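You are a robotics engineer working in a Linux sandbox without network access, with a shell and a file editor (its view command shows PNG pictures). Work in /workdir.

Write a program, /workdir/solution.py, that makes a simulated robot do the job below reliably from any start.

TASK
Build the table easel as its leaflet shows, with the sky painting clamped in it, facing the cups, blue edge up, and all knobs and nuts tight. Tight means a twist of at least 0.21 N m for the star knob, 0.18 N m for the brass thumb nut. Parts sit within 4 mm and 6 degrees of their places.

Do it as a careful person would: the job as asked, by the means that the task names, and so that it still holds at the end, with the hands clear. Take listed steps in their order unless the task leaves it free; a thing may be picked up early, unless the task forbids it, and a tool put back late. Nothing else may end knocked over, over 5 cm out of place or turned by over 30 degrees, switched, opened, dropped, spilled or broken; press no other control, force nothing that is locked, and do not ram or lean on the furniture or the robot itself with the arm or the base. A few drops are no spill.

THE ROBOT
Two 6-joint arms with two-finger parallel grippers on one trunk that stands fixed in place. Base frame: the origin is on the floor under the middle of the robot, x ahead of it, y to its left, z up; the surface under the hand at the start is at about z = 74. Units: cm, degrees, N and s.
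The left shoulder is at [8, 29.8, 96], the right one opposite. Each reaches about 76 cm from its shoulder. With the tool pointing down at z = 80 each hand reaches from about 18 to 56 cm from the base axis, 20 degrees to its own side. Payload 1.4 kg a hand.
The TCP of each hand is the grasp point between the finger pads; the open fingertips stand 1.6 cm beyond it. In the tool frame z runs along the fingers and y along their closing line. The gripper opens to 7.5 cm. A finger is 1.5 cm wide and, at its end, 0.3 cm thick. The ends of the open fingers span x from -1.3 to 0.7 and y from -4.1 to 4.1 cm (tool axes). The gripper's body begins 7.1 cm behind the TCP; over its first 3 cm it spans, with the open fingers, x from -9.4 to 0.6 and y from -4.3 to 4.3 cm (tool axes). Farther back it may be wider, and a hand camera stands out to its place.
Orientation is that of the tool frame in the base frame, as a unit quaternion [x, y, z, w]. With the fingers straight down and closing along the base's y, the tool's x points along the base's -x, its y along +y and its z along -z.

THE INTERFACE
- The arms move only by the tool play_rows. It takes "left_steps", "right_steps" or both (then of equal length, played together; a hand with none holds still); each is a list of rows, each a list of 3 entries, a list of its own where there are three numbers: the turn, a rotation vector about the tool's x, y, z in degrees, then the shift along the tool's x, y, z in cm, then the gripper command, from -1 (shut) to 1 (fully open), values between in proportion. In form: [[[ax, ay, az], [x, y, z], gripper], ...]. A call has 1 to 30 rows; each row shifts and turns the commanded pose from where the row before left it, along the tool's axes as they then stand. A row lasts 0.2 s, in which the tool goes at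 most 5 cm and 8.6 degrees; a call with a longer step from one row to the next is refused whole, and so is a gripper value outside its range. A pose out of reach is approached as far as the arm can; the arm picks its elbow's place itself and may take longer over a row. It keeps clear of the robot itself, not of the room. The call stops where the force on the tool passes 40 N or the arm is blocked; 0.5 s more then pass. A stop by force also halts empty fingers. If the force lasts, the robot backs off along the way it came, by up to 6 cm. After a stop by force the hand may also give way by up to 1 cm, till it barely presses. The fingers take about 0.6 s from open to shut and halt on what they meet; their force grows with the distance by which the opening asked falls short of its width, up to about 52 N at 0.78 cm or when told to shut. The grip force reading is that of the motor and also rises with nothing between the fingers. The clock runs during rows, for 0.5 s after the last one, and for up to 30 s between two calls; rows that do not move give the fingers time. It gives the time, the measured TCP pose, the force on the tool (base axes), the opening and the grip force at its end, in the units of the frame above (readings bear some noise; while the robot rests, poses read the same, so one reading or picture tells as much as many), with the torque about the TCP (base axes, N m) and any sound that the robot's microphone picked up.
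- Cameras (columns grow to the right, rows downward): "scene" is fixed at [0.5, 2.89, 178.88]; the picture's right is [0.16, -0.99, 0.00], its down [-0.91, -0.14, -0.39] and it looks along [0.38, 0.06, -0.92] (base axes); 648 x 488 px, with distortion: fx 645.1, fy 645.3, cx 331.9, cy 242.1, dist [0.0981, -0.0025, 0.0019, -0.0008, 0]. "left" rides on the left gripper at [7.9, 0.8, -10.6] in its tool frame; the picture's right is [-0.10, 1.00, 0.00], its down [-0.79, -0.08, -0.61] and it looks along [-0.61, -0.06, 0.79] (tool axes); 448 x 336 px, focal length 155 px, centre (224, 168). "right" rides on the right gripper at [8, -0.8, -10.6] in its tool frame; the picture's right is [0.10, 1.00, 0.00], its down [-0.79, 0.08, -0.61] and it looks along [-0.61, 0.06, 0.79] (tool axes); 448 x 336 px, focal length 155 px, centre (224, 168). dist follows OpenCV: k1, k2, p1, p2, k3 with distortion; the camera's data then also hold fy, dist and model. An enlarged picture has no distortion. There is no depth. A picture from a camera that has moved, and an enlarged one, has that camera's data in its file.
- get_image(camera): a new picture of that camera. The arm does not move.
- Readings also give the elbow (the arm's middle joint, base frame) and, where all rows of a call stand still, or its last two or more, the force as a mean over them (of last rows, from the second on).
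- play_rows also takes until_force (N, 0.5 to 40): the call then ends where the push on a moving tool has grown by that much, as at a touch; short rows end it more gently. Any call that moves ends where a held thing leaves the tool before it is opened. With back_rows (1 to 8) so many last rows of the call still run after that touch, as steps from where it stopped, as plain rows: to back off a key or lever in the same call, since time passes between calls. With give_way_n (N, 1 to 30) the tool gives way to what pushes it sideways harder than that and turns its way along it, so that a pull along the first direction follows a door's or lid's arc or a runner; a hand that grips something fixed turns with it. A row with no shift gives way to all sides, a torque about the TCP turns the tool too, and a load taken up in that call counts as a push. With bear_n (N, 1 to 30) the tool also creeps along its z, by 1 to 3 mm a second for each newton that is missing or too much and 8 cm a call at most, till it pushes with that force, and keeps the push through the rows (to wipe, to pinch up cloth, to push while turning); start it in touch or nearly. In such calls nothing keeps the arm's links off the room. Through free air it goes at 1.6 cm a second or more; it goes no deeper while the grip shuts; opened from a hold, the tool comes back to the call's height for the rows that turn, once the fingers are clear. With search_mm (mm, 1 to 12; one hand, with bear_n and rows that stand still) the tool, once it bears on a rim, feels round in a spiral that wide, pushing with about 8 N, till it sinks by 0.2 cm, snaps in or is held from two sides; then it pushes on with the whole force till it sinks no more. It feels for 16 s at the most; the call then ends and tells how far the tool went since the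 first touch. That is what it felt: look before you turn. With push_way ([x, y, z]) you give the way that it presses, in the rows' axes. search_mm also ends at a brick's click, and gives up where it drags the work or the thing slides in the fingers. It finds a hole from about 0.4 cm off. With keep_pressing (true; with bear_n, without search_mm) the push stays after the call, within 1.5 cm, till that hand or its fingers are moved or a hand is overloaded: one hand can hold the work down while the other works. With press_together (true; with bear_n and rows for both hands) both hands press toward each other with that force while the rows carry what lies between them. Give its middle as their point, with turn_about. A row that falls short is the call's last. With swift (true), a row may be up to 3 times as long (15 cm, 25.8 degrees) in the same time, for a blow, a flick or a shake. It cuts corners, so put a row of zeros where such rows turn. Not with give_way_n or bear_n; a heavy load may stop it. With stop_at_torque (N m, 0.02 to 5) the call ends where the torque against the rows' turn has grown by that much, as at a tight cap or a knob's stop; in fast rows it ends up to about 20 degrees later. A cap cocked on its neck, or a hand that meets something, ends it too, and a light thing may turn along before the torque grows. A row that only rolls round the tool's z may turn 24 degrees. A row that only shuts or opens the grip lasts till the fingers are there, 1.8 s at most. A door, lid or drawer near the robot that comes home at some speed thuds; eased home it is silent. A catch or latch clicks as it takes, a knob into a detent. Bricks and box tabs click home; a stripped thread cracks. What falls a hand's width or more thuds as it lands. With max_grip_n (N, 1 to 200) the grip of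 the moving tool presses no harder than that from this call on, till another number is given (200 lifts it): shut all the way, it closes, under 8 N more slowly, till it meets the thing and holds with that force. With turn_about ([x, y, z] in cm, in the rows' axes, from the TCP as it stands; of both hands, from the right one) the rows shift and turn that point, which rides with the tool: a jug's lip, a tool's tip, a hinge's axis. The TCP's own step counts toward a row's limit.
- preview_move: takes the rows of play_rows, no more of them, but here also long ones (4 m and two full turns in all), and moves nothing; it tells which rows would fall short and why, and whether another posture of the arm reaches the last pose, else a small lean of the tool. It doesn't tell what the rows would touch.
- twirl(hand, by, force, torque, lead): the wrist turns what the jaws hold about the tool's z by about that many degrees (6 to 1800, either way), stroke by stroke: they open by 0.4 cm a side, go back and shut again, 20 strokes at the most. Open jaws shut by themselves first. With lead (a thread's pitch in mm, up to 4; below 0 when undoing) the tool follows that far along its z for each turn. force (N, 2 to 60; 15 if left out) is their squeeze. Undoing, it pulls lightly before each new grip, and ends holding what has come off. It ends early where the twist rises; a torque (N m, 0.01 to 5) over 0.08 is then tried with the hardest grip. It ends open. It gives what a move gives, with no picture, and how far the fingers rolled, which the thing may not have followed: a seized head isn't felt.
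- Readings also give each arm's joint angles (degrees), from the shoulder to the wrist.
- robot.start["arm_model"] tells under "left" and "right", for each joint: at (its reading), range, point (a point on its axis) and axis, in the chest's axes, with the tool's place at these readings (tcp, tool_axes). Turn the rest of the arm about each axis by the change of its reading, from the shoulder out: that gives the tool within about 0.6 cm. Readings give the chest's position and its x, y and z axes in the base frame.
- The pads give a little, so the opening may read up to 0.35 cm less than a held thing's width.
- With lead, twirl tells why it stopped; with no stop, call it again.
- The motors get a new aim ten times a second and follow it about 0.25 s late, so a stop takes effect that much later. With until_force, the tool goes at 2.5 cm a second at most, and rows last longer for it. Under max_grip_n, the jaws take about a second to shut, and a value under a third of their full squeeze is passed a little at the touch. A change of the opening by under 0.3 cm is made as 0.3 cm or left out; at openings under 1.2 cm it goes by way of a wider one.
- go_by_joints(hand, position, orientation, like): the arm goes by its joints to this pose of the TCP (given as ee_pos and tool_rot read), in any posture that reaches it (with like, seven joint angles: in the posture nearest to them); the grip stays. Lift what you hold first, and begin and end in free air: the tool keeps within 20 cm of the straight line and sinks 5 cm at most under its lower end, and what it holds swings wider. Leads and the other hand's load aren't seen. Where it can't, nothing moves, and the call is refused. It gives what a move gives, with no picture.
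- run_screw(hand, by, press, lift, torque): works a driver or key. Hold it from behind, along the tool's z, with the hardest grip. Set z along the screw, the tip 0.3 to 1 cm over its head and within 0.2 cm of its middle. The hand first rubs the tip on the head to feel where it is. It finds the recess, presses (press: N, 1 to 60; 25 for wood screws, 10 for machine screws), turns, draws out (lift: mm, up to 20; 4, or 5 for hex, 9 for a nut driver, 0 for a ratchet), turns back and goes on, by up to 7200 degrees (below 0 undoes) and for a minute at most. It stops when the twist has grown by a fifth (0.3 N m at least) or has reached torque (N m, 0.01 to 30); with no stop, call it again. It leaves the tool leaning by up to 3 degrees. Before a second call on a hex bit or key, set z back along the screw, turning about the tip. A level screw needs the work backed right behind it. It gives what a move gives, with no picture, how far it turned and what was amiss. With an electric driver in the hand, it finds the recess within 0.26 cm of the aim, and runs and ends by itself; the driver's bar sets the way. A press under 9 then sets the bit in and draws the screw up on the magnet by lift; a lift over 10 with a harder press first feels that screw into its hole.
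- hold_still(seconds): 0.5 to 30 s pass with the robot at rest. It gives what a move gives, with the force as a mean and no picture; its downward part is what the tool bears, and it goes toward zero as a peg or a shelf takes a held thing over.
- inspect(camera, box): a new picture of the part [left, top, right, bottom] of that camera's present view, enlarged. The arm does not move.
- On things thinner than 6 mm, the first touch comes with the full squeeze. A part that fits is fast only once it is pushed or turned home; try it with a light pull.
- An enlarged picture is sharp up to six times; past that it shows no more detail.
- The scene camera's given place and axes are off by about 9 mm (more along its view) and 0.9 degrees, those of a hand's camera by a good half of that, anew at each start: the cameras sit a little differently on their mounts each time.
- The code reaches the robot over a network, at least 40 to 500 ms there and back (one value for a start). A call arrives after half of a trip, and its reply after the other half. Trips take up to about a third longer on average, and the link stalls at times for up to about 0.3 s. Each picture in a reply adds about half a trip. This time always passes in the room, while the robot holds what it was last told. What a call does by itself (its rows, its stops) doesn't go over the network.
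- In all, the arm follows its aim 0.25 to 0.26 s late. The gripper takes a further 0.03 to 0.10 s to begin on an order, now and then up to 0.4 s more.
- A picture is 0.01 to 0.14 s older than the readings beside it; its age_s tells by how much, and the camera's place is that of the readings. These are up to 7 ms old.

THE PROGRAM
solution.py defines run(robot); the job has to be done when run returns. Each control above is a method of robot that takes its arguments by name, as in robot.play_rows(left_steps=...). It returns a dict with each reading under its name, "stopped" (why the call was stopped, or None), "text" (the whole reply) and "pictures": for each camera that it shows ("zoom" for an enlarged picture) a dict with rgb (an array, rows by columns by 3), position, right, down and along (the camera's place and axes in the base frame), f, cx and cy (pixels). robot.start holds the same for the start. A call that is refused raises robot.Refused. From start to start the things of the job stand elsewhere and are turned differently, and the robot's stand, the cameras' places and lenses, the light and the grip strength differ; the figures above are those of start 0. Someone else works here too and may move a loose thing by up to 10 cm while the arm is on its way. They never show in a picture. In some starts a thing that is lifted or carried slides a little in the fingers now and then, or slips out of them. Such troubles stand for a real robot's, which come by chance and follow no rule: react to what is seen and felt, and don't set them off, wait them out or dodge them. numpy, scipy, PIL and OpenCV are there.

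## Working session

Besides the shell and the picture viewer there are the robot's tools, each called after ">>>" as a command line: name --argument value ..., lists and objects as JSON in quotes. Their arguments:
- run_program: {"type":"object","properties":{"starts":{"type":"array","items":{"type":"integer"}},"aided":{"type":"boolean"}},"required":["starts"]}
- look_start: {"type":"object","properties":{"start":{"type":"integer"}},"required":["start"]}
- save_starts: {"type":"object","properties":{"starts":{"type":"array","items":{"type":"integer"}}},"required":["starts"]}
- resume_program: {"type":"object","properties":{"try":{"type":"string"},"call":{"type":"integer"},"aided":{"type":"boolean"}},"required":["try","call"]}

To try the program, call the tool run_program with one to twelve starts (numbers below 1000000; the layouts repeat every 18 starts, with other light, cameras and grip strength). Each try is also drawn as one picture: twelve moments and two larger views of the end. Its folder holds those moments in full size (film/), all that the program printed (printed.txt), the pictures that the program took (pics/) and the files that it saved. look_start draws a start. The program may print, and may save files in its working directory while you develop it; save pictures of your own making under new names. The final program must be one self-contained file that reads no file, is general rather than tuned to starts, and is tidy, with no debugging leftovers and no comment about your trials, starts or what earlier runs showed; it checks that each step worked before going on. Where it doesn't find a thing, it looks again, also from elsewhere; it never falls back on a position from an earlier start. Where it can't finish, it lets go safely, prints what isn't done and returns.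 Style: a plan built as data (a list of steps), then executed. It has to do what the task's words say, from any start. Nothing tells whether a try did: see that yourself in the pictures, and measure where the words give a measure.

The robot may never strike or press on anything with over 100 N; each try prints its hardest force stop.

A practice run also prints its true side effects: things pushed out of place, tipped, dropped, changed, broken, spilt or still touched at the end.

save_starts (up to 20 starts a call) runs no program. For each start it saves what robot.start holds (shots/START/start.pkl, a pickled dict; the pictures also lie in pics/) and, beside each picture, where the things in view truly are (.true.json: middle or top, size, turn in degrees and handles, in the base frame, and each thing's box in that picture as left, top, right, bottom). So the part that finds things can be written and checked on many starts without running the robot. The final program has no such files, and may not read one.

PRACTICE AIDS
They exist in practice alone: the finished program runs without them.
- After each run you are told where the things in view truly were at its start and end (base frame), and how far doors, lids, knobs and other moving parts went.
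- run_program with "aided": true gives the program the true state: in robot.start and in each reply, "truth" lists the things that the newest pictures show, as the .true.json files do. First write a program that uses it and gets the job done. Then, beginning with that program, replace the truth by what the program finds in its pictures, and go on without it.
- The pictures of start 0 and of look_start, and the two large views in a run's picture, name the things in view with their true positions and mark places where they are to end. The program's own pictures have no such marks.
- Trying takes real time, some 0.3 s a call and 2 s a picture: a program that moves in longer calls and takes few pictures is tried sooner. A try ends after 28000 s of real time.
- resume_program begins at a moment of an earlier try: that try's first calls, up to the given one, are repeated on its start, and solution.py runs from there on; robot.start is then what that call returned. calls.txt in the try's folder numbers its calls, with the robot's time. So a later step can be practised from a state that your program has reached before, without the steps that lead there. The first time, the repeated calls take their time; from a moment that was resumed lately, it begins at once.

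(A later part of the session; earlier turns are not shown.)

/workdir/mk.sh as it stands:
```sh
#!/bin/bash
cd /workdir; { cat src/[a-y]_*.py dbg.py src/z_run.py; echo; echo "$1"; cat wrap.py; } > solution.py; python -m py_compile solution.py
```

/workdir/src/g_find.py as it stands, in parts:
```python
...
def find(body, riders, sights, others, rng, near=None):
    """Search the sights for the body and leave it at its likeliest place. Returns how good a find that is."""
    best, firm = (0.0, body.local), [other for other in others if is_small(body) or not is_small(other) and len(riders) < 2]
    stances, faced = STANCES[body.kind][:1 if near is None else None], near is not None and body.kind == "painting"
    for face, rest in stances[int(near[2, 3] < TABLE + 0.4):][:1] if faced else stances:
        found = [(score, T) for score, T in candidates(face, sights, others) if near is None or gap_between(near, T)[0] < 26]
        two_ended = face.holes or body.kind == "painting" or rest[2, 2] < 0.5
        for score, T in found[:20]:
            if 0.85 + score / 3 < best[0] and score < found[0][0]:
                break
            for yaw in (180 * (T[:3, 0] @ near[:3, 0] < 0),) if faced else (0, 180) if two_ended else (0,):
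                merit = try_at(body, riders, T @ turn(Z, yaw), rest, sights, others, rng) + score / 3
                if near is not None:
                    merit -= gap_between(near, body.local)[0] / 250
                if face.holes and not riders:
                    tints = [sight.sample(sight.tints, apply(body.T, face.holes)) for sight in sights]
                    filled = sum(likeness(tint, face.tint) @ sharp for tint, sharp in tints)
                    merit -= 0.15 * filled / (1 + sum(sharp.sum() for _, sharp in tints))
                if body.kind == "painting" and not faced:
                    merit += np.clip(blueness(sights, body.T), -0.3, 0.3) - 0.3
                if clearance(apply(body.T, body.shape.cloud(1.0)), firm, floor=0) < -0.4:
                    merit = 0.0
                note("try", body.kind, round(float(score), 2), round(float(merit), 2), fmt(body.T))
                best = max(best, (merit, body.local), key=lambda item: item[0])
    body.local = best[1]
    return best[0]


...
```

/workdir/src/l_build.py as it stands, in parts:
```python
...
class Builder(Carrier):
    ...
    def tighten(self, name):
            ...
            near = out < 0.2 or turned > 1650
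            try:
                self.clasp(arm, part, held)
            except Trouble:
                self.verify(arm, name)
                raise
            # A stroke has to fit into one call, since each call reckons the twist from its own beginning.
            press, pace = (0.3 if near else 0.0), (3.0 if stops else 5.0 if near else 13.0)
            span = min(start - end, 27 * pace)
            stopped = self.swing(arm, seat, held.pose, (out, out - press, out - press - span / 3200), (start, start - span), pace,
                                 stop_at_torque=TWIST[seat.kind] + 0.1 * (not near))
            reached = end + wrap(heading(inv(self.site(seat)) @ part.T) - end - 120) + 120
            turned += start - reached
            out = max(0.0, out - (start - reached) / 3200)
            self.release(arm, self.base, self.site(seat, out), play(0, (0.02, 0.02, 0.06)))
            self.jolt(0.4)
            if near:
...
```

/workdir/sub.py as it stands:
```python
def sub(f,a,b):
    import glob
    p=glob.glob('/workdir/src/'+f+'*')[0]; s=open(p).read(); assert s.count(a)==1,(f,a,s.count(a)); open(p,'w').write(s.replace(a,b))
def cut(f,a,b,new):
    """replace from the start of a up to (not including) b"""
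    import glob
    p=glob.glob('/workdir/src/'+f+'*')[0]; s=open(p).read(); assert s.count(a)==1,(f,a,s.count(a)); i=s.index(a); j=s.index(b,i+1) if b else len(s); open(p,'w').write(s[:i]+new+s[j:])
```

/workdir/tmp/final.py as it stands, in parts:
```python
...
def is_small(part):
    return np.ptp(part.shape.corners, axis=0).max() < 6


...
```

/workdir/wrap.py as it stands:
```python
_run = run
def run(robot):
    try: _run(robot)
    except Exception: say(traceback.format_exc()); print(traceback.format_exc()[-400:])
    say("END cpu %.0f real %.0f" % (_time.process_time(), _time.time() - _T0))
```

```bash
cd /workdir && python - <<'E'
from sub import *
sub('l_build', '27 * pace', '26 * pace')
sub('g_find', 'if is_small(body) or not is_small(other) and len(riders) < 2]', 'if is_small(body) or not is_small(other) and body.kind != "base"]')
E
./mk.sh; (K='TROUBLE|turned|tight|BUG' STATE=050_start243:2 UPTO=4 timeout 120 python fake.py 9 > f1.txt 2>&1 &) ; K='TROUBLE|tight|BUG|entry' STATE=050_start245:17 timeout 150 python fake.py 11 > f2.txt 2>&1; sleep 1; cut -c1-150 f1.txt | tail -22; cut -c1-150 f2.txt | tail
```

```text
The easel is built.
== 9 3s sim 202 pics 50 calls 84
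  32 #12 STEP 3 tighten left knob cpu 1
 160 #70 tight left knob []
 202 #84 STEP 5 tighten right knob cpu 2
 202 #84 STEP 19 tighten left nut cpu 2
 202 #84 STEP 21 tighten right nut cpu 2
   0 #0 STEP 5 tighten right knob cpu 0
  85 #24 entry [0. 0.] 1.5999999999999985 1.6028020036664827 [ 0.   -0.01  1.6 ] [ 0. -0.  0.]
 129 #38 entry [-0.21 -0.08] 0.5999999999999985 0.6034446851419801 [-0.  -0.   0.6] [ 0. -0.  0.]
 132 #40 STEP 19 tighten left nut cpu 4
 305 #119 tight left nut []
 342 #130 entry [-0.21 -0.06] 0.5999999999999985 0.6065014063058953 [0.   0.   0.61] [ 0. -0.  0.]
 345 #132 STEP 21 tighten right nut cpu 6
 532 #221 tight right nut []
 578 #234 entry [ 0.02 -0.08] 0.19999999999999996 0.20202115845626167 [0.  0.  0.2] [ 0. -0.  0.]
 636 #250 entry [-0.08 -0.01] 0.19999999999999996 0.20894396894316003 [0.   0.   0.21] [-0. -0. -0.]
```

```bash
cd /workdir && cp -r src bak/src_0201 && grep -a "built\|Stopped" f2.txt; python fin.py tmp/final.py && ./mk.sh
```

```text
The easel is built.
undefined set()
lines 2658 longest 140
```

>>> run_program --starts '[250,251,252,253,254,255,256,257]'

```text
start 250: the program ran to its end; ended at 2575 s after 1230 calls; force stops 0; side effects: none; picture: runs/051_start250/film.png
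truly, at the start (base frame, cm): easel base middle [38.8, 16.4, 77.5], turned -84.0 degrees; foot beam middle [23.3, 15.3, 75.8], turned -81.0 degrees; easel upright middle [37.4, 33.3, 74.9], turned -89.0 degrees; ledge peg middle [54.8, 1.9, 76.4], turned -58.0 degrees; dipper cup middle [30.1, -13.6, 75.7], turned 87.0 degrees; easel upright middle [38.0, 38.3, 74.9], turned -88.0 degrees; ledge peg middle [57.1, 8.2, 76.4], turned -124.0 degrees; dipper cup middle [32.7, -24.5, 75.7], turned 99.0 degrees; canvas ledge middle [39.3, 46.0, 76.0], turned 11.0 degrees; sky painting middle [49.9, -13.1, 81.3], turned -83.0 degrees; top clamp middle [39.4, -6.6, 75.1], turned -97.0 degrees; head rail middle [22.8, -7.7, 74.6], turned -82.0 degrees; star knob middle [51.8, 7.8, 74.7], turned 69.0 degrees; brass thumb nut middle [46.6, -0.4, 74.7], turned 74.0 degrees; star knob middle [31.2, -6.4, 74.7], turned -37.0 degrees; brass thumb nut middle [65.4, 1.5, 74.7], turned 169.0 degrees
truly, at the end (base frame, cm): easel base middle [38.0, 18.0, 77.5], turned -50.0 degrees; foot beam middle [40.9, 20.4, 77.8], turned -50.0 degrees; easel upright middle [37.7, 24.2, 89.1], turned -50.0 degrees; ledge peg middle [43.5, 16.1, 81.2], turned 127.0 degrees; dipper cup middle [39.4, 10.0, 76.7], turned -174.0 degrees; easel upright middle [44.1, 16.5, 89.1], turned -50.0 degrees; ledge peg middle [37.1, 23.7, 81.2], turned 143.0 degrees; dipper cup middle [30.5, 20.9, 76.7], turned -178.0 degrees; canvas ledge middle [40.1, 19.7, 83.8], turned -50.0 degrees; sky painting middle [39.1, 19.2, 90.5], turned -50.0 degrees; top clamp middle [40.1, 19.7, 97.5], turned -50.0 degrees; head rail middle [40.9, 20.4, 100.4], turned -50.0 degrees; star knob middle [47.3, 12.7, 80.3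], turned 73.0 degrees; brass thumb nut middle [37.6, 24.1, 101.7], turned 78.0 degrees; star knob middle [34.5, 28.1, 80.3], turned 14.0 degrees; brass thumb nut middle [44.0, 16.5, 101.7], turned 146.0 degrees
Try 1 at 'mount foot beam' was broken off: the beam is not where it was.
The easel is built.

start 251: the program ran to its end; ended at 3788 s after 1558 calls; force stops 1, the hardest at 41 N; side effects: easel base on the floor; easel beam on the floor; easel nut0 on the floor; easel peg0 on the floor; easel post1 on the floor; easel nut1 on the floor; picture: runs/051_start251/film.png
truly, at the start (base frame, cm): easel base middle [45.4, 5.9, 77.5], turned -89.0 degrees; foot beam middle [26.5, 6.8, 75.8], turned -91.0 degrees; easel upright middle [38.9, 21.6, 74.9], turned -90.0 degrees; ledge peg middle [35.4, -1.1, 76.4], turned 71.0 degrees; dipper cup middle [45.0, -28.4, 75.7], turned 96.0 degrees; easel upright middle [38.6, 26.2, 74.9], turned -89.0 degrees; ledge peg middle [65.3, -4.8, 76.4], turned -135.0 degrees; dipper cup middle [38.5, -30.7, 75.7], turned -174.0 degrees; canvas ledge middle [52.4, 36.6, 76.0], turned 12.0 degrees; sky painting middle [58.9, -22.2, 81.3], turned -66.0 degrees; top clamp middle [44.4, -16.6, 75.1], turned -85.0 degrees; head rail middle [31.7, -19.7, 74.6], turned 108.0 degrees; star knob middle [56.5, -9.2, 74.7], turned 16.0 degrees; brass thumb nut middle [59.6, 5.0, 74.7], turned 132.0 degrees; star knob middle [34.2, 16.4, 74.7], turned 154.0 degrees; brass thumb nut middle [61.3, 27.7, 74.7], turned -163.0 degrees
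truly, at the end (base frame, cm): dipper cup middle [45.0, -28.4, 75.7], turned 96.0 degrees; dipper cup middle [38.5, -30.7, 75.7], turned -174.0 degrees; long stretcher bar middle [27.5, -74.0, 75.7], turned 90.0 degrees; short stretcher bar middle [35.5, -48.5, 75.7], turned -90.0 degrees
Try 1 at 'tighten left nut' was broken off: the fingers did not close on the nut.
Try 2 at 'tighten left nut' was broken off: the left hand was stopped.
Try 3 at 'tighten left nut' was broken off: the fingers slid off the nut.
Try 1 at 'tighten right nut' was broken off: the left hand can't draw back.
Try 2 at 'tighten right nut' was broken off: the nut is not where it was.
Try 3 at 'tighten right nut' was broken off: the nut is nowhere to be seen.
Try 4 at 'tighten right nut' was broken off: the base is not where it was.
Try 5 at 'tighten right nut' was broken off: the left arm was held up on its way.
Try 6 at 'tighten right nut' was broken off: the left arm was held up on its way.
Try 7 at 'tighten right nut' was broken off: the left arm was held up on its way.
Try 8 at 'tighten right nut' was broken off: the left arm was held up on its way.
Try 1 at 'stand_clear' was broken off: the nut is not where it was.
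Try 2 at 'stand_clear' was broken off: the nut is nowhere to be seen.
Stopped, because the left arm was held up on its way. Not done: tighten right nut; mount left cup; mount right cup.

start 252: the program ran to its end; ended at 3412 s after 1463 calls; force stops 0; side effects: peg block was pushed out of place; picture: runs/051_start252/film.png
truly, at the start (base frame, cm): easel base middle [33.2, 14.8, 77.5], turned -94.0 degrees; foot beam middle [17.6, 14.1, 75.8], turned -91.0 degrees; easel upright middle [28.0, 32.2, 74.9], turned -88.0 degrees; ledge peg middle [22.4, 20.0, 76.4], turned 104.0 degrees; dipper cup middle [17.8, -2.4, 75.7], turned -95.0 degrees; easel upright middle [28.3, 37.6, 74.9], turned -85.0 degrees; ledge peg middle [22.4, 24.3, 76.4], turned -16.0 degrees; dipper cup middle [59.1, -2.0, 75.7], turned 117.0 degrees; canvas ledge middle [29.2, 48.8, 76.0], turned -168.0 degrees; sky painting middle [44.1, -16.2, 81.3], turned -86.0 degrees; top clamp middle [32.9, -9.6, 75.1], turned -87.0 degrees; head rail middle [23.8, -7.6, 74.6], turned 86.0 degrees; star knob middle [27.3, -26.1, 74.7], turned 91.0 degrees; brass thumb nut middle [46.2, 35.2, 74.7], turned 81.0 degrees; star knob middle [33.3, -25.3, 74.7], turned 0.0 degrees; brass thumb nut middle [49.8, 8.3, 74.7], turned -87.0 degrees
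truly, at the end (base frame, cm): easel base middle [35.8, 11.9, 77.5], turned -50.0 degrees; foot beam middle [38.5, 14.3, 77.8], turned -50.0 degrees; easel upright middle [41.6, 10.4, 89.1], turned -51.0 degrees; ledge peg middle [41.1, 9.9, 81.2], turned 117.0 degrees; dipper cup middle [37.2, 4.1, 76.7], turned -172.0 degrees; easel upright middle [35.3, 18.1, 89.1], turned -51.0 degrees; ledge peg middle [34.7, 17.7, 81.2], turned -50.0 degrees; dipper cup middle [28.2, 14.8, 76.7], turned 172.0 degrees; canvas ledge middle [37.6, 13.6, 83.8], turned -50.0 degrees; sky painting middle [37.0, 12.8, 90.5], turned -50.0 degrees; top clamp middle [37.6, 13.6, 97.5], turned -51.0 degrees; head rail middle [38.4, 14.2, 100.4], turned 130.0 degrees; star knob middle [45.0, 6.6, 80.3], turned -17.0 degrees; brass thumb nut middle [35.2, 18.0, 101.7], turned 40.0 degrees; star knob middle [32.3, 22.0, 80.3], turned 112.0 degrees; brass thumb nut middle [41.5, 10.4, 101.7], turned -78.0 degrees
Try 1 at 'tighten right knob' was broken off: the base is not where it was.
Try 1 at 'mount left cup' was broken off: the cup does not go in.
Try 2 at 'mount left cup' was broken off: the cup does not go in.
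The easel is built.

start 253: the program ran to its end; ended at 2857 s after 1392 calls; force stops 0; side effects: none; picture: runs/051_start253/film.png
truly, at the start (base frame, cm): easel base middle [38.9, 10.4, 77.5], turned 95.0 degrees; foot beam middle [53.0, 10.1, 75.8], turned -95.0 degrees; easel upright middle [45.9, 27.5, 74.9], turned -94.0 degrees; ledge peg middle [48.1, 47.4, 76.4], turned -57.0 degrees; dipper cup middle [33.6, -24.5, 75.7], turned 63.0 degrees; easel upright middle [42.9, 33.0, 74.9], turned -95.0 degrees; ledge peg middle [68.8, 24.4, 76.4], turned -44.0 degrees; dipper cup middle [44.4, -29.4, 75.7], turned 17.0 degrees; canvas ledge middle [42.7, 39.8, 76.0], turned -2.0 degrees; sky painting middle [60.8, -15.9, 81.3], turned -89.0 degrees; top clamp middle [46.4, -13.8, 75.1], turned -102.0 degrees; head rail middle [32.1, -11.2, 74.6], turned -95.0 degrees; star knob middle [55.0, -23.3, 74.7], turned -78.0 degrees; brass thumb nut middle [59.7, 33.0, 74.7], turned 20.0 degrees; star knob middle [55.9, -7.7, 74.7], turned 21.0 degrees; brass thumb nut middle [62.3, 4.0, 74.7], turned 58.0 degrees
truly, at the end (base frame, cm): easel base middle [42.6, 0.1, 77.5], turned -61.0 degrees; foot beam middle [45.8, 1.9, 77.8], turned 119.0 degrees; dipper cup middle [42.6, -7.9, 76.7], turned 134.0 degrees; easel upright middle [43.3, 6.2, 89.1], turned -61.0 degrees; dipper cup middle [35.8, 4.3, 76.7], turned 62.0 degrees; canvas ledge middle [44.7, 1.3, 83.8], turned -61.0 degrees; sky painting middle [43.7, 0.9, 90.5], turned -61.0 degrees; top clamp middle [44.7, 1.3, 97.5], turned -61.0 degrees; head rail middle [45.6, 1.8, 100.4], turned -61.0 degrees; star knob middle [41.0, 10.7, 80.3], turned 156.0 degrees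; brass thumb nut middle [43.2, 6.1, 101.7], turned -51.0 degrees; brass thumb nut middle [48.0, -2.5, 101.7], turned 55.0 degrees; long stretcher bar middle [32.5, -69.0, 75.7], turned 90.0 degrees
truly, parts that move: light switch rocker turns from -7 (shut) to 7 (open) degrees: 7 at the start, 7 to 7 on the way, 7 at the end
Try 1 at 'mount ledge' was broken off: the ledge is not where it was.
Try 1 at 'mount right cup' was broken off: the cup is not where it was.
The easel is built.

start 254: the program ran to its end; ended at 2639 s after 1174 calls; force stops 0; side effects: none; picture: runs/051_start254/film.png
truly, at the start (base frame, cm): easel base middle [44.5, 22.2, 77.5], turned -91.0 degrees; foot beam middle [26.3, 21.4, 75.8], turned -94.0 degrees; easel upright middle [40.3, 38.5, 74.9], turned -94.0 degrees; ledge peg middle [57.5, 7.2, 76.4], turned 39.0 degrees; dipper cup middle [25.8, -13.2, 75.7], turned 82.0 degrees; easel upright middle [41.9, 44.4, 74.9], turned -89.0 degrees; ledge peg middle [51.3, 2.8, 76.4], turned -161.0 degrees; dipper cup middle [35.4, -10.2, 75.7], turned -131.0 degrees; canvas ledge middle [37.2, 52.0, 76.0], turned -9.0 degrees; sky painting middle [53.1, -9.8, 81.3], turned -89.0 degrees; top clamp middle [43.2, -2.8, 75.1], turned -89.0 degrees; head rail middle [27.4, 0.1, 74.6], turned -103.0 degrees; star knob middle [33.9, -0.5, 74.7], turned -124.0 degrees; brass thumb nut middle [33.7, 9.3, 74.7], turned 99.0 degrees; star knob middle [64.1, 9.0, 74.7], turned -125.0 degrees; brass thumb nut middle [55.6, 17.4, 74.7], turned -173.0 degrees
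truly, at the end (base frame, cm): easel base middle [38.7, 21.8, 77.5], turned -50.0 degrees; foot beam middle [41.5, 24.3, 77.8], turned -50.0 degrees; easel upright middle [44.6, 20.4, 89.1], turned -50.0 degrees; ledge peg middle [37.6, 27.5, 81.2], turned -35.0 degrees; dipper cup middle [40.3, 13.9, 76.7], turned -163.0 degrees; easel upright middle [38.2, 28.0, 89.1], turned -50.0 degrees; ledge peg middle [44.1, 19.9, 81.2], turned 133.0 degrees; dipper cup middle [31.2, 24.6, 76.7], turned -124.0 degrees; canvas ledge middle [40.6, 23.5, 83.8], turned -50.0 degrees; sky painting middle [39.9, 22.8, 90.5], turned -50.0 degrees; top clamp middle [40.6, 23.5, 97.5], turned -50.0 degrees; head rail middle [41.2, 24.1, 100.4], turned -50.0 degrees; star knob middle [35.1, 31.9, 80.3], turned 18.0 degrees; brass thumb nut middle [38.1, 27.9, 101.7], turned 105.0 degrees; star knob middle [48.1, 16.6, 80.3], turned -134.0 degrees; brass thumb nut middle [44.5, 20.3, 101.7], turned -138.0 degrees
The easel is built.

start 255: the program ran to its end; ended at 3692 s after 1676 calls; force stops 1, the hardest at 44 N; side effects: none; picture: runs/051_start255/film.png
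truly, at the start (base frame, cm): easel base middle [43.8, 15.0, 77.5], turned -90.0 degrees; foot beam middle [29.7, 14.6, 75.8], turned 91.0 degrees; easel upright middle [36.9, 31.7, 74.9], turned -95.0 degrees; ledge peg middle [58.3, 33.9, 76.4], turned 149.0 degrees; dipper cup middle [36.8, -21.5, 75.7], turned -90.0 degrees; easel upright middle [39.2, 37.0, 74.9], turned -88.0 degrees; ledge peg middle [59.3, 9.6, 76.4], turned 129.0 degrees; dipper cup middle [43.2, -25.8, 75.7], turned 169.0 degrees; canvas ledge middle [47.9, 44.6, 76.0], turned -5.0 degrees; sky painting middle [54.5, -11.1, 81.3], turned -95.0 degrees; top clamp middle [45.6, -8.4, 75.1], turned -93.0 degrees; head rail middle [27.2, -7.5, 74.6], turned -101.0 degrees; star knob middle [38.3, -12.4, 74.7], turned 127.0 degrees; brass thumb nut middle [34.6, -1.3, 74.7], turned 0.0 degrees; star knob middle [72.3, -5.6, 74.7], turned 130.0 degrees; brass thumb nut middle [72.3, 2.1, 74.7], turned -176.0 degrees
truly, at the end (base frame, cm): easel base middle [41.0, 18.1, 77.5], turned -47.0 degrees; foot beam middle [43.7, 20.7, 77.8], turned 133.0 degrees; easel upright middle [47.0, 17.0, 89.1], turned -47.0 degrees; ledge peg middle [46.4, 16.4, 81.2], turned 133.0 degrees; dipper cup middle [33.4, 20.6, 76.7], turned 13.0 degrees; dipper cup middle [42.9, 10.3, 76.7], turned -133.0 degrees; canvas ledge middle [42.8, 19.9, 83.8], turned -47.0 degrees; sky painting middle [41.5, 19.8, 90.5], turned -47.0 degrees; top clamp middle [42.8, 19.9, 97.5], turned -47.0 degrees; head rail middle [43.5, 20.6, 100.4], turned -47.0 degrees; brass thumb nut middle [40.2, 24.2, 101.7], turned 7.0 degrees; star knob middle [50.5, 13.3, 80.3], turned 149.0 degrees; brass thumb nut middle [46.9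, 16.9, 101.7], turned 145.0 degrees; long stretcher bar middle [27.5, -64.0, 75.7], turned 90.0 degrees
Try 1 at 'mount right knob' was broken off: the right hand was stopped.
Try 1 at 'mount painting' was broken off: the painting is not where it was.
Try 1 at 'mount top clamp' was broken off: the clamp is not where it was.
Try 1 at 'mount head rail' was broken off: the rail is not where it was.
The easel is built.

start 256: the program ran to its end; ended at 2405 s after 1285 calls; force stops 0; side effects: none; picture: runs/051_start256/film.png
truly, at the start (base frame, cm): easel base middle [39.1, 7.6, 77.5], turned -91.0 degrees; foot beam middle [21.8, 4.6, 75.8], turned -89.0 degrees; easel upright middle [34.6, 23.4, 74.9], turned -90.0 degrees; ledge peg middle [58.9, 28.8, 76.4], turned 20.0 degrees; dipper cup middle [24.5, -35.3, 75.7], turned 3.0 degrees; easel upright middle [38.5, 29.0, 74.9], turned -98.0 degrees; ledge peg middle [27.3, 15.0, 76.4], turned -2.0 degrees; dipper cup middle [44.5, -25.1, 75.7], turned -1.0 degrees; canvas ledge middle [36.7, 38.2, 76.0], turned 11.0 degrees; sky painting middle [54.4, -23.8, 81.3], turned -59.0 degrees; top clamp middle [37.9, -12.8, 75.1], turned -1.0 degrees; head rail middle [28.8, 2.9, 74.6], turned 88.0 degrees; star knob middle [36.2, -35.1, 74.7], turned 32.0 degrees; brass thumb nut middle [49.0, -8.9, 74.7], turned -91.0 degrees; star knob middle [55.4, -0.8, 74.7], turned 16.0 degrees; brass thumb nut middle [55.8, 21.9, 74.7], turned 21.0 degrees
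truly, at the end (base frame, cm): easel base middle [40.2, 5.9, 77.5], turned -50.0 degrees; foot beam middle [43.0, 8.3, 77.8], turned -50.0 degrees; easel upright middle [46.1, 4.4, 89.1], turned -50.0 degrees; dipper cup middle [24.5, -35.3, 75.7], turned 3.0 degrees; easel upright middle [39.7, 12.0, 89.1], turned -50.0 degrees; dipper cup middle [44.5, -25.1, 75.7], turned -1.0 degrees; canvas ledge middle [42.1, 7.5, 83.8], turned -50.0 degrees; sky painting middle [41.4, 6.7, 90.5], turned -50.0 degrees; top clamp middle [42.0, 7.5, 97.5], turned -50.0 degrees; head rail middle [42.8, 8.1, 100.4], turned 129.0 degrees; brass thumb nut middle [39.6, 11.9, 101.7], turned -144.0 degrees; star knob middle [36.6, 15.9, 80.3], turned 80.0 degrees; brass thumb nut middle [47.1, 3.3, 101.8], turned -19.0 degrees; long stretcher bar middle [22.5, -74.0, 75.7], turned 90.0 degrees; short stretcher bar middle [30.5, -48.5, 75.7], turned -90.0 degrees; short stretcher bar middle [30.5, -41.5, 75.7], turned 90.0 degrees
truly, parts that move: light switch rocker turns from -7 (shut) to 7 (open) degrees: 7 at the start, 7 to 7 on the way, 7 at the end
Try 1 at 'mount right upright' was broken off: the upright is not where it was.
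Try 1 at 'mount left upright' was broken off: a pose is out of the left arm's reach.
Try 2 at 'mount left upright' was broken off: a pose is out of the left arm's reach.
Try 3 at 'mount left upright' was broken off: a pose is out of the left arm's reach.
Try 1 at 'mount top clamp' was broken off: the clamp is not where it was.
Try 1 at 'mount left nut' was broken off: the nut is not where it was.
Try 1 at 'mount right nut' was broken off: the fingers did not close on the nut.
Try 2 at 'mount right nut' was broken off: the nut is not where it was.
Try 3 at 'mount right nut' was broken off: the nut is not where it was.
Try 4 at 'mount right nut' was broken off: the nut is nowhere to be seen.
Try 5 at 'mount right nut' was broken off: no hand can bring the nut to its seat.
Try 6 at 'mount right nut' was broken off: no hand can bring the nut to its seat.
Try 7 at 'mount right nut' was broken off: no hand can bring the nut to its seat.
Try 8 at 'mount right nut' was broken off: no hand can bring the nut to its seat.
Stopped, because no hand can bring the nut to its seat. Not done: mount right nut; tighten right nut; mount left cup; mount right cup.

start 257: the program ran to its end; ended at 3553 s after 1607 calls; force stops 0; side effects: none; picture: runs/051_start257/film.png
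truly, at the start (base frame, cm): easel base middle [44.0, 7.3, 77.5], turned -89.0 degrees; foot beam middle [27.0, 7.3, 75.8], turned -86.0 degrees; easel upright middle [40.5, 23.1, 74.9], turned -93.0 degrees; ledge peg middle [32.8, -5.8, 76.4], turned 152.0 degrees; dipper cup middle [35.6, -23.8, 75.7], turned 94.0 degrees; easel upright middle [44.5, 29.5, 74.9], turned -87.0 degrees; ledge peg middle [46.3, -8.8, 76.4], turned -103.0 degrees; dipper cup middle [34.3, -31.2, 75.7], turned 142.0 degrees; canvas ledge middle [37.3, 38.4, 76.0], turned 0.0 degrees; sky painting middle [54.8, -19.5, 81.3], turned -85.0 degrees; top clamp middle [45.2, -20.3, 75.1], turned -84.0 degrees; head rail middle [27.4, -18.7, 74.6], turned -111.0 degrees; star knob middle [36.7, -13.1, 74.7], turned 113.0 degrees; brass thumb nut middle [62.3, 27.6, 74.7], turned -163.0 degrees; star knob middle [62.6, -28.9, 74.7], turned -21.0 degrees; brass thumb nut middle [60.4, -10.5, 74.7], turned 147.0 degrees
truly, at the end (base frame, cm): easel base middle [36.6, 5.9, 77.5], turned -52.0 degrees; foot beam middle [39.5, 8.2, 77.8], turned -52.0 degrees; dipper cup middle [29.2, 9.0, 76.7], turned -169.0 degrees; easel upright middle [36.3, 12.1, 89.1], turned -52.0 degrees; dipper cup middle [37.8, -2.0, 76.7], turned -121.0 degrees; canvas ledge middle [38.5, 7.5, 83.8], turned -52.0 degrees; sky painting middle [37.8, 6.8, 90.5], turned -51.0 degrees; top clamp middle [38.5, 7.5, 97.5], turned -52.0 degrees; head rail middle [39.4, 8.1, 100.4], turned -52.0 degrees; star knob middle [33.4, 16.1, 80.3], turned 74.0 degrees; brass thumb nut middle [36.2, 12.0, 101.7], turned 140.0 degrees; brass thumb nut middle [42.4, 4.2, 101.7], turned 154.0 degrees; long stretcher bar middle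 [27.5, -74.0, 75.7], turned 90.0 degrees
Try 1 at 'face_easel' was broken off: the upright is not where it was.
Try 1 at 'mount right upright' was broken off: the painting is not where it was.
Try 1 at 'mount top clamp' was broken off: the clamp is not where it was.
Try 1 at 'mount head rail' was broken off: the rail is not where it was.
The easel is built.
```

```bash
cd /workdir && python fin.py solution.py && cp solution.py bak/final_v2.py; awk '/STEP 19/{f=1} f' runs/051_start251/log.txt | grep -a "STEP\|TROUBLE\|turned\|stroke\|tight \|seated\|stopped in\|out of reach\|choose\|entry" | cut -c1-250 | head -70
```

```text
undefined set()
lines 2658 longest 140
2688 #1108 STEP 19 tighten left nut cpu 286 real 3627
2688 #1108 stroke left [-0.21  0.    2.  ] [  0. 155.   0.] 470.0 340.0
2728 #1123 turned 129 129 out 0.67 dragged 0.1 None [ 0.11 -0.08 -0.19] [0.3 0.1 0.1] [36.4  15.98 74.  ] [  0.    0.  -59.7]
2742 #1129 turned 259 129 out 0.66 dragged -0.0 None [ 0.01  0.03 -0.13] [0.6 0.5 0. ] [36.42 16.02 74.  ] [  0.    0.  -59.7]
2752 #1134 turned 388 129 out 0.63 dragged 0.0 None [ 0.06  0.02 -0.09] [0.1 0.3 0. ] [36.44 15.98 74.  ] [  0.    0.  -59.7]
2763 #1139 turned 518 130 out 0.60 dragged -0.0 None [-0.    0.08 -0.16] [0.7 0.4 0.2] [36.47 15.96 74.  ] [  0.    0.  -59.7]
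2777 #1145 turned 647 129 out 0.56 dragged 0.3 None [-0.12 -0.    0.07] [ 0.3  0.1 -0.1] [36.48 15.9  74.  ] [  0.   0. -60.]
2787 #1150 turned 777 130 out 0.53 dragged -0.2 None [-0.05 -0.15 -0.15] [ 0.2 -0.1  0.3] [36.46 15.96 74.  ] [  0.    0.  -59.8]
2801 #1156 turned 907 130 out 0.50 dragged 0.2 None [ 0.02 -0.   -0.05] [0.  0.1 0. ] [36.44 15.9  74.  ] [  0.   0. -60.]
2812 #1161 turned 1036 130 out 0.46 dragged -0.2 None [-0.05  0.05 -0.01] [0.3 0.1 0.3] [36.4  15.84 74.  ] [  0.    0.  -59.8]
2822 #1166 turned 1166 130 out 0.48 dragged 0.0 None [ 1.37 -1.06 -0.84] [0.7 0.1 0.3] [36.36 15.81 74.  ] [  0.    0.  -59.8]
2833 #1173 seated left nut [ 1.09 -0.34  0.31] [0.3 0.  0. ] 0.9527272727272728 0.9527272727272728 []
2833 #1173 TROUBLE tighten the fingers did not close on the nut 
2833 #1173 stroke left [-0.21  0.    2.  ] [  0. 155.   0.] 470.0 340.0
2857 #1182   play l 10  [ 37.86  23.2  104.33] F [-4.8, 1.9, 13.5] M [-0.19, -0.23, -0.06] gap 3.96 stops so far: 1, the hardest at 41 N | stopped in row 3 (left hand): the force on the tool passed its limit at 41 N (the readings are from after the s
2859 #1183 TROUBLE tighten the left hand was stopped 
2908 #1202 stroke left [-0.21  0.    2.  ] [  0. 155.   0.] 470.0 340.0
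2939 #1214   play l 13 {'swift': True, 'stop_at_torque': 0.35} [ 38.55  23.32 103.91] F [-0.3, -0.4, -0.3] M [-0.04, -0.06, 0.02] gap 0.0 stops so far: 1, the hardest at 41 N | stopped in row 7 (left hand): the held thing left the tool; the commanded
2939 #1214 TROUBLE tighten the fingers slid off the nut 
2939 #1214 stroke left [-0.32  0.    1.97] [  0. 145.   0.] 470.0 340.0
2964 #1226 turned 129 129 out 0.67 dragged -0.1 None [ 0.19  0.02 -0.12] [0.6 0.3 0. ] [36.48 16.13 74.  ] [  0.    0.  -59.5]
2978 #1232 turned 259 130 out 0.53 dragged -0.1 None [ 0.12 -0.07 -0.27] [0.6 0.2 0.4] [36.48 16.13 74.  ] [  0.    0.  -59.4]
2998 #1240 turned 389 130 out 0.37 dragged 0.0 None [ 0.02 -0.2  -0.22] [0.3 0.4 0. ] [36.42 16.07 74.  ] [  0.    0.  -59.4]
3012 #1246 turned 519 130 out 0.29 dragged -0.1 None [-0.06 -0.07 -0.18] [0.3 0.  0.4] [36.41 16.   74.  ] [  0.    0.  -59.4]
3025 #1252 turned 649 130 out 0.24 dragged 0.0 None [-0.03  0.06 -0.12] [ 0.4  0.4 -0.3] [36.4  15.95 74.  ] [  0.    0.  -59.4]
3036 #1257 turned 778 129 out 0.20 dragged 0.1 None [ 0.04 -0.15  0.02] [0.2 0.3 0.3] [36.28 15.92 74.  ] [  0.    0.  -59.5]
3055 #1265 turned 908 130 out 0.15 dragged -0.0 None [-0.02 -0.   -0.1 ] [0.5 0.2 0. ] [36.32 15.85 74.  ] [  0.    0.  -59.5]
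3065 #1267   play l 29 {'swift': False, 'stop_at_torque': 0.25} [ 37.19  22.35 103.35] F [0.5, 0.6, -0.1] M [0.02, -0.03, -0.01] gap 2.4 stops so far: 1, the hardest at 41 N | stopped in row 19 (left hand): the torque grew by the amount asked; the co
3070 #1271 turned 986 78 out 0.13 dragged 0.1 stopped in row 19 (left hand): the torque grew by the amount asked; th [-0.17  0.18 -0.42] [-0.2  0.3  0.2] [36.35 15.8  74.  ] [  0.    0.  -59.6]
3077 #1274   play l 29 {'swift': False, 'stop_at_torque': 0.25} [ 36.93  21.88 103.01] F [-2.4, 1.6, -0.3] M [0.08, -0.07, -0.06] gap 2.48 stops so far: 1, the hardest at 41 N | stopped in row 4 (left hand): the torque grew by the amount asked; the c
3081 #1278 turned 988 2 out 0.13 dragged -0.2 stopped in row 4 (left hand): the torque grew by the amount asked; the [-0.3  -0.06 -0.33] [0.1 0.1 0.4] [36.31 15.74 74.  ] [  0.    0.  -59.4]
3081 #1278 tight left nut []
3084 #1279 STEP 20 mount right nut cpu 311 real 4153
3084 #1279 choose nut 2.5 left 2
3180 #1319 entry [-0.18 -0.13] 0.5999999999999985 0.6364846309148646 [0.22 0.13 0.64] [ 0.4 -0.3 -0. ]
3188 #1327 seated right nut [-0.24 -0.93  0.66] [ 0.9 -0.2 30. ] 0.9215686274509803 0.8992248062015504 []
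3188 #1327 STEP 21 tighten right nut cpu 318 real 4268
3188 #1327 stroke left [-0.32  0.    1.97] [  0. 145.   0.] 460.0 330.0
3231 #1342 turned 130 130 out 0.62 dragged -2.1 None [ 0.37  0.2  -0.71] [1.8 0.2 2.2] [37.03 15.72 74.  ] [  0.   0. -57.]
3251 #1350 turned 260 130 out 0.58 dragged -2.9 None [ 0.73  0.3  -0.77] [2.  0.4 3.2] [37.6  15.86 74.  ] [  0.    0.  -54.1]
3266 #1356 turned 390 130 out 0.52 dragged -3.0 None [ 0.79  0.17 -0.81] [2.2 0.3 2.5] [38.12 15.99 74.  ] [  0.    0.  -51.1]
3282 #1362 turned 519 130 out 0.48 dragged -3.4 None [ 0.87  0.27 -0.83] [2.3 0.5 3.3] [38.81 16.19 74.  ] [  0.    0.  -47.8]
3289 #1368 seated right nut [-0.09  0.12  0.12] [ 0.4 -0.   0. ] 0.6583850931677019 0.6583850931677019 []
3289 #1368 TROUBLE tighten the left hand can't draw back 
3289 #1368 stroke left [-0.42  0.    1.89] [  0. 135.   0.] 450.0 320.0
3341 #1385 turned 130 130 out 0.12 dragged -1.9 None [ 0.9   0.21 -1.55] [1.4 0.2 2.1] [39.46 16.57 74.  ] [  0.    0.  -44.9]
3357 #1394 seated right nut [-0.08 -0.79  0.11] [ 0.1  0.  -0. ] 0.5 0.5 []
3367 #1399 seated right nut [ 0.03 -0.15 -0.23] [ 4.3 -2.1  0. ] 0.5615384615384615 0.5615384615384615 []
3367 #1399 TROUBLE tighten the nut is not where it was 
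3495 #1444 TROUBLE tighten the nut is nowhere to be seen 
3495 #1444 choose nut 1.6 left 1
3542 #1466 TROUBLE tighten the base is not where it was 
3557 #1470 TROUBLE tighten the left arm was held up on its way 
3602 #1487 TROUBLE tighten the left arm was held up on its way 
3605 #1488   play l 5  [36.72 45.15 81.84] F [-0.9, 9.1, -4.9] M [0.15, -0.16, 0.02] gap 2.44 stops so far: 2, the hardest at 41 N | stopped in row 5 (left hand): the arm was blocked; the commanded pose is now the measured one
3605 #1488 TROUBLE tighten the left arm was held up on its way 
3607 #1489 TROUBLE tighten the left arm was held up on its way 
3609 #1490   play l 5  [36.77 44.58 82.07] F [-0.8, -0.7, 1.7] M [0.07, 0.04, -0.02] gap 0.0 stops so far: 3, the hardest at 41 N | stopped in row 5 (left hand): the arm was blocked; the commanded pose is now the measured one
3609 #1490 TROUBLE stand_clear the nut is not where it was 
3733 #1537 TROUBLE stand_clear the nut is nowhere to be seen 
```

```bash
cd /workdir && awk '/STEP 18/{f=1} f' runs/051_start256/log.txt | grep -a "STEP\|TROUBLE\|tight \|seated\|stopped in\|choose\|entry\|seen\|again\|lifted\| down \|shift" | cut -c1-200 | head -70; echo; grep -a -n "TROUBLE" runs/051_start252/log.txt | cut -c1-120; awk '/STEP 5/{f=1} /STEP 6/{f=0} f' runs/051_start252/log.txt | grep -a "turned\|TROUBLE\|again\|tight " | tail -9 | cut -c1-230
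```

```text
1682 #854 STEP 18 mount left nut cpu 248 real 2351
1682 #854 choose nut 0.7 left 1
1704 #868 lifted [-0.09  0.02 -0.05] [ 0.6 -0.7  0. ]
1706 #869   play l 29  [52.38 21.58 89.62] F [-0.1, 0.5, -2.7] M [-0.02, -0.06, -0.03] gap 0.0 stopped in row 6 (left hand): the held thing left the tool; the commanded pose is now the measured one
1706 #869 TROUBLE mount the nut is not where it was 
1712 #878 again nut 0.81 [51.43 19.47 74.  ] [0. 0. 0.] [52.52 22.05 74.01] [ 0.7 -0.7 -0.2]
1712 #878 choose nut 1.1 left 1
1746 #893 lifted [-0.06 -0.    0.13] [-0.2 -0.9 -0. ]
1762 #900 seen 2.95 [ 0.13 -0.49  2.95] [-0.1 -0.1  0.9] [40.1   6.16 74.  ] [  0.    0.  -50.1]
1769 #905 seen 2.47 [-0.09  0.05  2.47] [-0.1 -0.1  0.1] [40.1   6.13 74.  ] [  0.    0.  -50.1]
1775 #910 seen 1.7 [0.01 0.02 1.7 ] [ 0.2 -0.   0. ] [40.09  6.12 74.  ] [  0.    0.  -50.1]
1778 #911 entry [-0.21 -0.08] 0.5999999999999985 1.1392715231474284 [0.45 0.05 1.14] [ 0.1 -1.7  0.1]
1778 #914 seen 1.21 [ 0.18 -0.1   1.21] [ 0.1 -1.9  0.4] [40.1   6.15 74.  ] [  0.    0.  -50.4]
1786 #920 seen 1.54 [0.13 0.08 1.54] [-0.2  0.  -0.3] [40.04  6.16 74.  ] [  0.    0.  -50.2]
1792 #925 seen 1.71 [ 0.01 -0.01  1.71] [-0.1  0.2 -0. ] [40.05  6.15 74.  ] [  0.    0.  -50.2]
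1796 #926 entry [-0.39 -0.15] 0.5999999999999985 1.1211820314495498 [0.44 0.03 1.12] [ 0.2 -1.5 -0.1]
1796 #929 seen 1.2 [ 0.34 -0.09  1.2 ] [ 0.3 -1.7  0. ] [40.1   6.13 74.  ] [  0.    0.  -50.4]
1807 #936 seen 1.53 [0.01 0.   1.53] [-0.4  0.2 -0.3] [40.05  6.18 74.  ] [  0.    0.  -50.2]
1810 #940 seen 1.61 [ 0.02 -0.03  1.61] [-0.   0.1  0. ] [40.04  6.16 74.  ] [  0.    0.  -50.2]
1814 #941 entry [-0.21 -0.08] 0.5999999999999985 0.6080191619200406 [-0.   -0.06  0.61] [ 0.1  0.1 -0.2]
1814 #944 seen 0.62 [0.27 0.04 0.62] [ 0.2 -1.3 -0.2] [40.08  6.14 74.  ] [  0.    0.  -50.1]
1818 #949 seated left nut [-0.02  0.03  0.65] [ 0.8 -0.2 15. ] 0.9351145038167938 0.9318181818181818 []
1818 #949 STEP 19 tighten left nut cpu 263 real 2526
2021 #1052   play l 29 {'swift': False, 'stop_at_torque': 0.25} [ 39.94  12.04 103.53] F [3.4, 0.3, 4.8] M [0.09, 0.02, -0.06] gap 2.41 stopped in row 25 (left hand): the torque grew by the amount ask
2025 #1056 turned 2184 109 out 0.12 dragged 0.4 stopped in row 25 (left hand): the torque grew by the amount asked; th [-0.22 -0.16 -0.4 ] [-0.2  0.1 -0.2] [39.92  6.4  74.  ] [  0.    0.  -50.4]
2033 #1060   play l 28 {'swift': False, 'stop_at_torque': 0.25} [ 39.09  11.2  103.48] F [-1.8, 3.1, 0.1] M [0.06, -0.1, 0.01] gap 2.47 stopped in row 3 (left hand): the torque grew by the amount aske
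2036 #1064 turned 2185 1 out 0.12 dragged -0.2 stopped in row 3 (left hand): the torque grew by the amount asked; the [-0.29 -0.08 -0.5 ] [0.3 0.  0.6] [39.95  6.48 74.  ] [  0.    0.  -50.1]
2036 #1064 tight left nut []
2038 #1065 STEP 20 mount right nut cpu 272 real 2896
2038 #1065 choose nut 4.4 left 2
2074 #1081 TROUBLE mount the fingers did not close on the nut 
2074 #1081 choose nut 3.2 left 1
2083 #1088 TROUBLE mount the nut is not where it was 
2102 #1099 again nut 0.92 [51.55 18.78 74.  ] [0. 0. 0.] [51.54 18.91 74.  ] [0. 0. 0.]
2102 #1099 choose nut 1.7 left 1
2144 #1117 lifted [ 0.12 -0.   -0.22] [-0.5 -0.3  0. ]
2156 #1123 seen 3.15 [-0.31 -0.13  3.15] [ 0.1  3.3 -1.1] [40.14  6.24 74.  ] [  0.   0. -50.]
2162 #1127 seen 2.74 [ 0.04 -0.01  2.74] [ 0.   0.1 -0.1] [40.17  6.22 74.  ] [  0.    0.  -50.1]
2166 #1131 seen 1.6 [-0.06 -0.09  1.6 ] [-0.   0.3  0.1] [40.18  6.21 74.  ] [  0.   0. -50.]
2169 #1135 seen 1.59 [-0.03  0.08  1.59] [ 0.3 -0.1 -0. ] [40.18  6.18 74.  ] [  0.    0.  -50.1]
2176 #1137 entry [-0.21 -0.07] 0.5999999999999985 1.1589315219030425 [ 0.21 -0.02  1.16] [ 0.3 -1.4  0. ]
2176 #1140 seen 1.23 [ 0.1  -0.08  1.23] [ 0.3 -1.5 -0.2] [40.22  6.16 74.  ] [  0.    0.  -49.9]
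2184 #1146 seen 1.61 [0.04 0.03 1.61] [ 0.   0.2 -0.1] [40.15  6.12 74.  ] [  0.    0.  -49.8]
2188 #1147 entry [-0.4  -0.12] 0.5999999999999985 1.0919456814439457 [0.22 0.17 1.09] [ 0.1 -1.4  0. ]
2188 #1150 seen 1.19 [0.11 0.11 1.19] [ 0.2 -1.4  0.1] [40.24  6.2  74.  ] [  0.    0.  -49.9]
2196 #1156 seen 1.58 [0.14 0.12 1.58] [-0.   0.1 -0. ] [40.14  6.2  74.  ] [  0.    0.  -49.8]
2200 #1160 seen 1.64 [ 0.03 -0.07  1.64] [ 0.  -0.2 -0.2] [40.16  6.2  74.  ] [  0.    0.  -49.8]
2204 #1161 entry [-0.21 -0.07] 0.5999999999999985 1.048977671915864 [0.4  0.04 1.05] [ 0.1 -1.4  0.2]
2204 #1164 seen 1.18 [ 0.34 -0.08  1.18] [ 0.2 -1.5  0.2] [40.25  6.26 74.  ] [  0.    0.  -49.8]
2214 #1171 seen 1.51 [0.13 0.16 1.51] [-0.   0.2 -0.2] [40.17  6.17 74.  ] [  0.    0.  -49.8]
2224 #1177 seen 1.76 [0.03 0.03 1.76] [ 0.  -0.2 -0.1] [40.19  6.18 74.  ] [  0.    0.  -49.8]
2227 #1178 entry [-0.24 -0.18] 0.5999999999999985 1.0615542608595518 [0.22 0.15 1.06] [ 0.2 -1.1 -0. ]
2227 #1181 seen 1.19 [0.19 0.12 1.19] [ 0.2 -1.2  0.2] [40.26  6.29 74.  ] [  0.    0.  -49.9]
2238 #1188 seen 1.44 [0.09 0.08 1.44] [ 0.   0.2 -0.2] [40.2   6.24 74.  ] [  0.    0.  -49.9]
2247 #1194 seen 1.86 [ 0.11 -0.03  1.86] [ 0.1 -0.3 -0.2] [40.23  6.24 74.  ] [  0.    0.  -49.9]
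2259 #1198 entry [-0.3   0.01] 0.5999999999999985 1.1399746982479968 [0.37 0.04 1.14] [ 0.1 -1.4  0.2]
2259 #1201 seen 1.18 [ 0.39 -0.08  1.18] [ 0.2 -1.6  0. ] [40.25  6.27 74.  ] [  0.    0.  -49.7]
2270 #1208 seen 1.79 [ 0.13 -0.02  1.79] [ 0.1 -0.2 -0.1] [40.2   6.26 74.  ] [  0.    0.  -49.7]
2278 #1214 seen 1.54 [-0.05 -0.11  1.54] [-0.   0.3 -0.1] [40.2   6.24 74.  ] [  0.    0.  -49.8]
2290 #1218 entry [-0.02 -0.01] 0.5999999999999985 0.8305175449928015 [0.07 0.06 0.83] [ 0.3 -0.3  0.1]
2290 #1221 seen 0.85 [0.36 0.34 0.85] [ 0.3 -0.3  0.1] [40.17  6.33 74.  ] [  0.    0.  -49.9]
2295 #1222 down 0.4 [ 0.25 -0.03  0.58] [-0.1 -0.4  0. ]
2295 #1225 seen 0.56 [ 0.31 -0.01  0.56] [-0.  -0.6  0.1] [40.19  6.27 74.  ] [  0.    0.  -49.9]
2299 #1230 seated right nut [0.17 0.29 0.48] [-0.2  0.2 15. ] 0.4409448818897638 0.4409448818897638 []
2303 #1235 seated right nut [-0.46  0.46  0.62] [-0.  0.  0.] 0.36923076923076925 0.36923076923076925 []
2303 #1235 TROUBLE mount the nut is not where it was 
2339 #1258 again nut 0.23 [64.05  0.18 74.  ] [ 0.  0. -0.] [46.03  4.53 74.  ] [ -0.    0.1 -49.6]
2346 #1260 again nut 0.22 [64.05  0.17 74.  ] [ 0.  0. -0.] [46.03  4.53 74.  ] [ -0.    0.1 -49.6]
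2350 #1262 again nut 0.24 [64.05  0.16 74.  ] [ 0.  0. -0.] [46.03  4.53 74.  ] [ -0.    0.1 -49.6]
2359 #1265 again nut 0.21 [64.05  0.2  74.  ] [ 0.  0. -0.] [46.03  4.53 74.  ] [ -0.    0.1 -49.6]

490: 882 #353 TROUBLE tighten the base is not where it was 
1621:2930 #1251 TROUBLE mount the cup does not go in 
1692:3080 #1316 TROUBLE mount the cup does not go in 
 807 #323 turned 1820 129 out 0.16 dragged 0.0 None [ 0.07  0.06 -0.35] [-0.   0.   0.3] [33.92 15.41 74.  ] [ -0.   -0.  -94.1]
 825 #330 turned 1949 129 out 0.10 dragged -0.0 None [ 0.08  0.14 -0.32] [-0.4  0.2  0.3] [33.94 15.4  74.  ] [ -0.   -0.  -94.1]
 843 #337 turned 2078 129 out 0.03 dragged -0.1 None [-0.01  0.14 -0.28] [-0.3  0.2  0.7] [33.93 15.37 74.  ] [ -0.   -0.  -93.9]
 860 #344 turned 2181 103 out 0.05 dragged -0.1 stopped in row 24 (left hand): the torque grew by the amount asked; th [ 0.18 -0.02 -0.27] [-0.   0.  -0.5] [33.9  15.37 74.  ] [ -0.   -0.  -93.9]
 882 #353 TROUBLE tighten the base is not where it was 
 892 #362 again base 1.05 [40.04 16.08 74.  ] [  -0.   -0. -125.] [34.1  15.88 74.  ] [ -0.   -0.  -92.7]
 925 #375 turned 1 1 out -0.01 dragged 0.1 stopped in row 3 (left hand): the torque grew by the amount asked; the [ 0.08 -0.02 -0.29] [-0.2  0.1 -0.8] [40.02 16.1  74.  ] [  -0.    -0.  -125.1]
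 939 #383 turned 3 1 out 0.01 dragged 0.1 stopped in row 4 (left hand): the torque grew by the amount asked; the [-0.1   0.08 -0.27] [-0.3  0.2 -0.8] [40.   16.11 74.  ] [  -0.    -0.  -125.2]
 939 #383 tight right knob []
```

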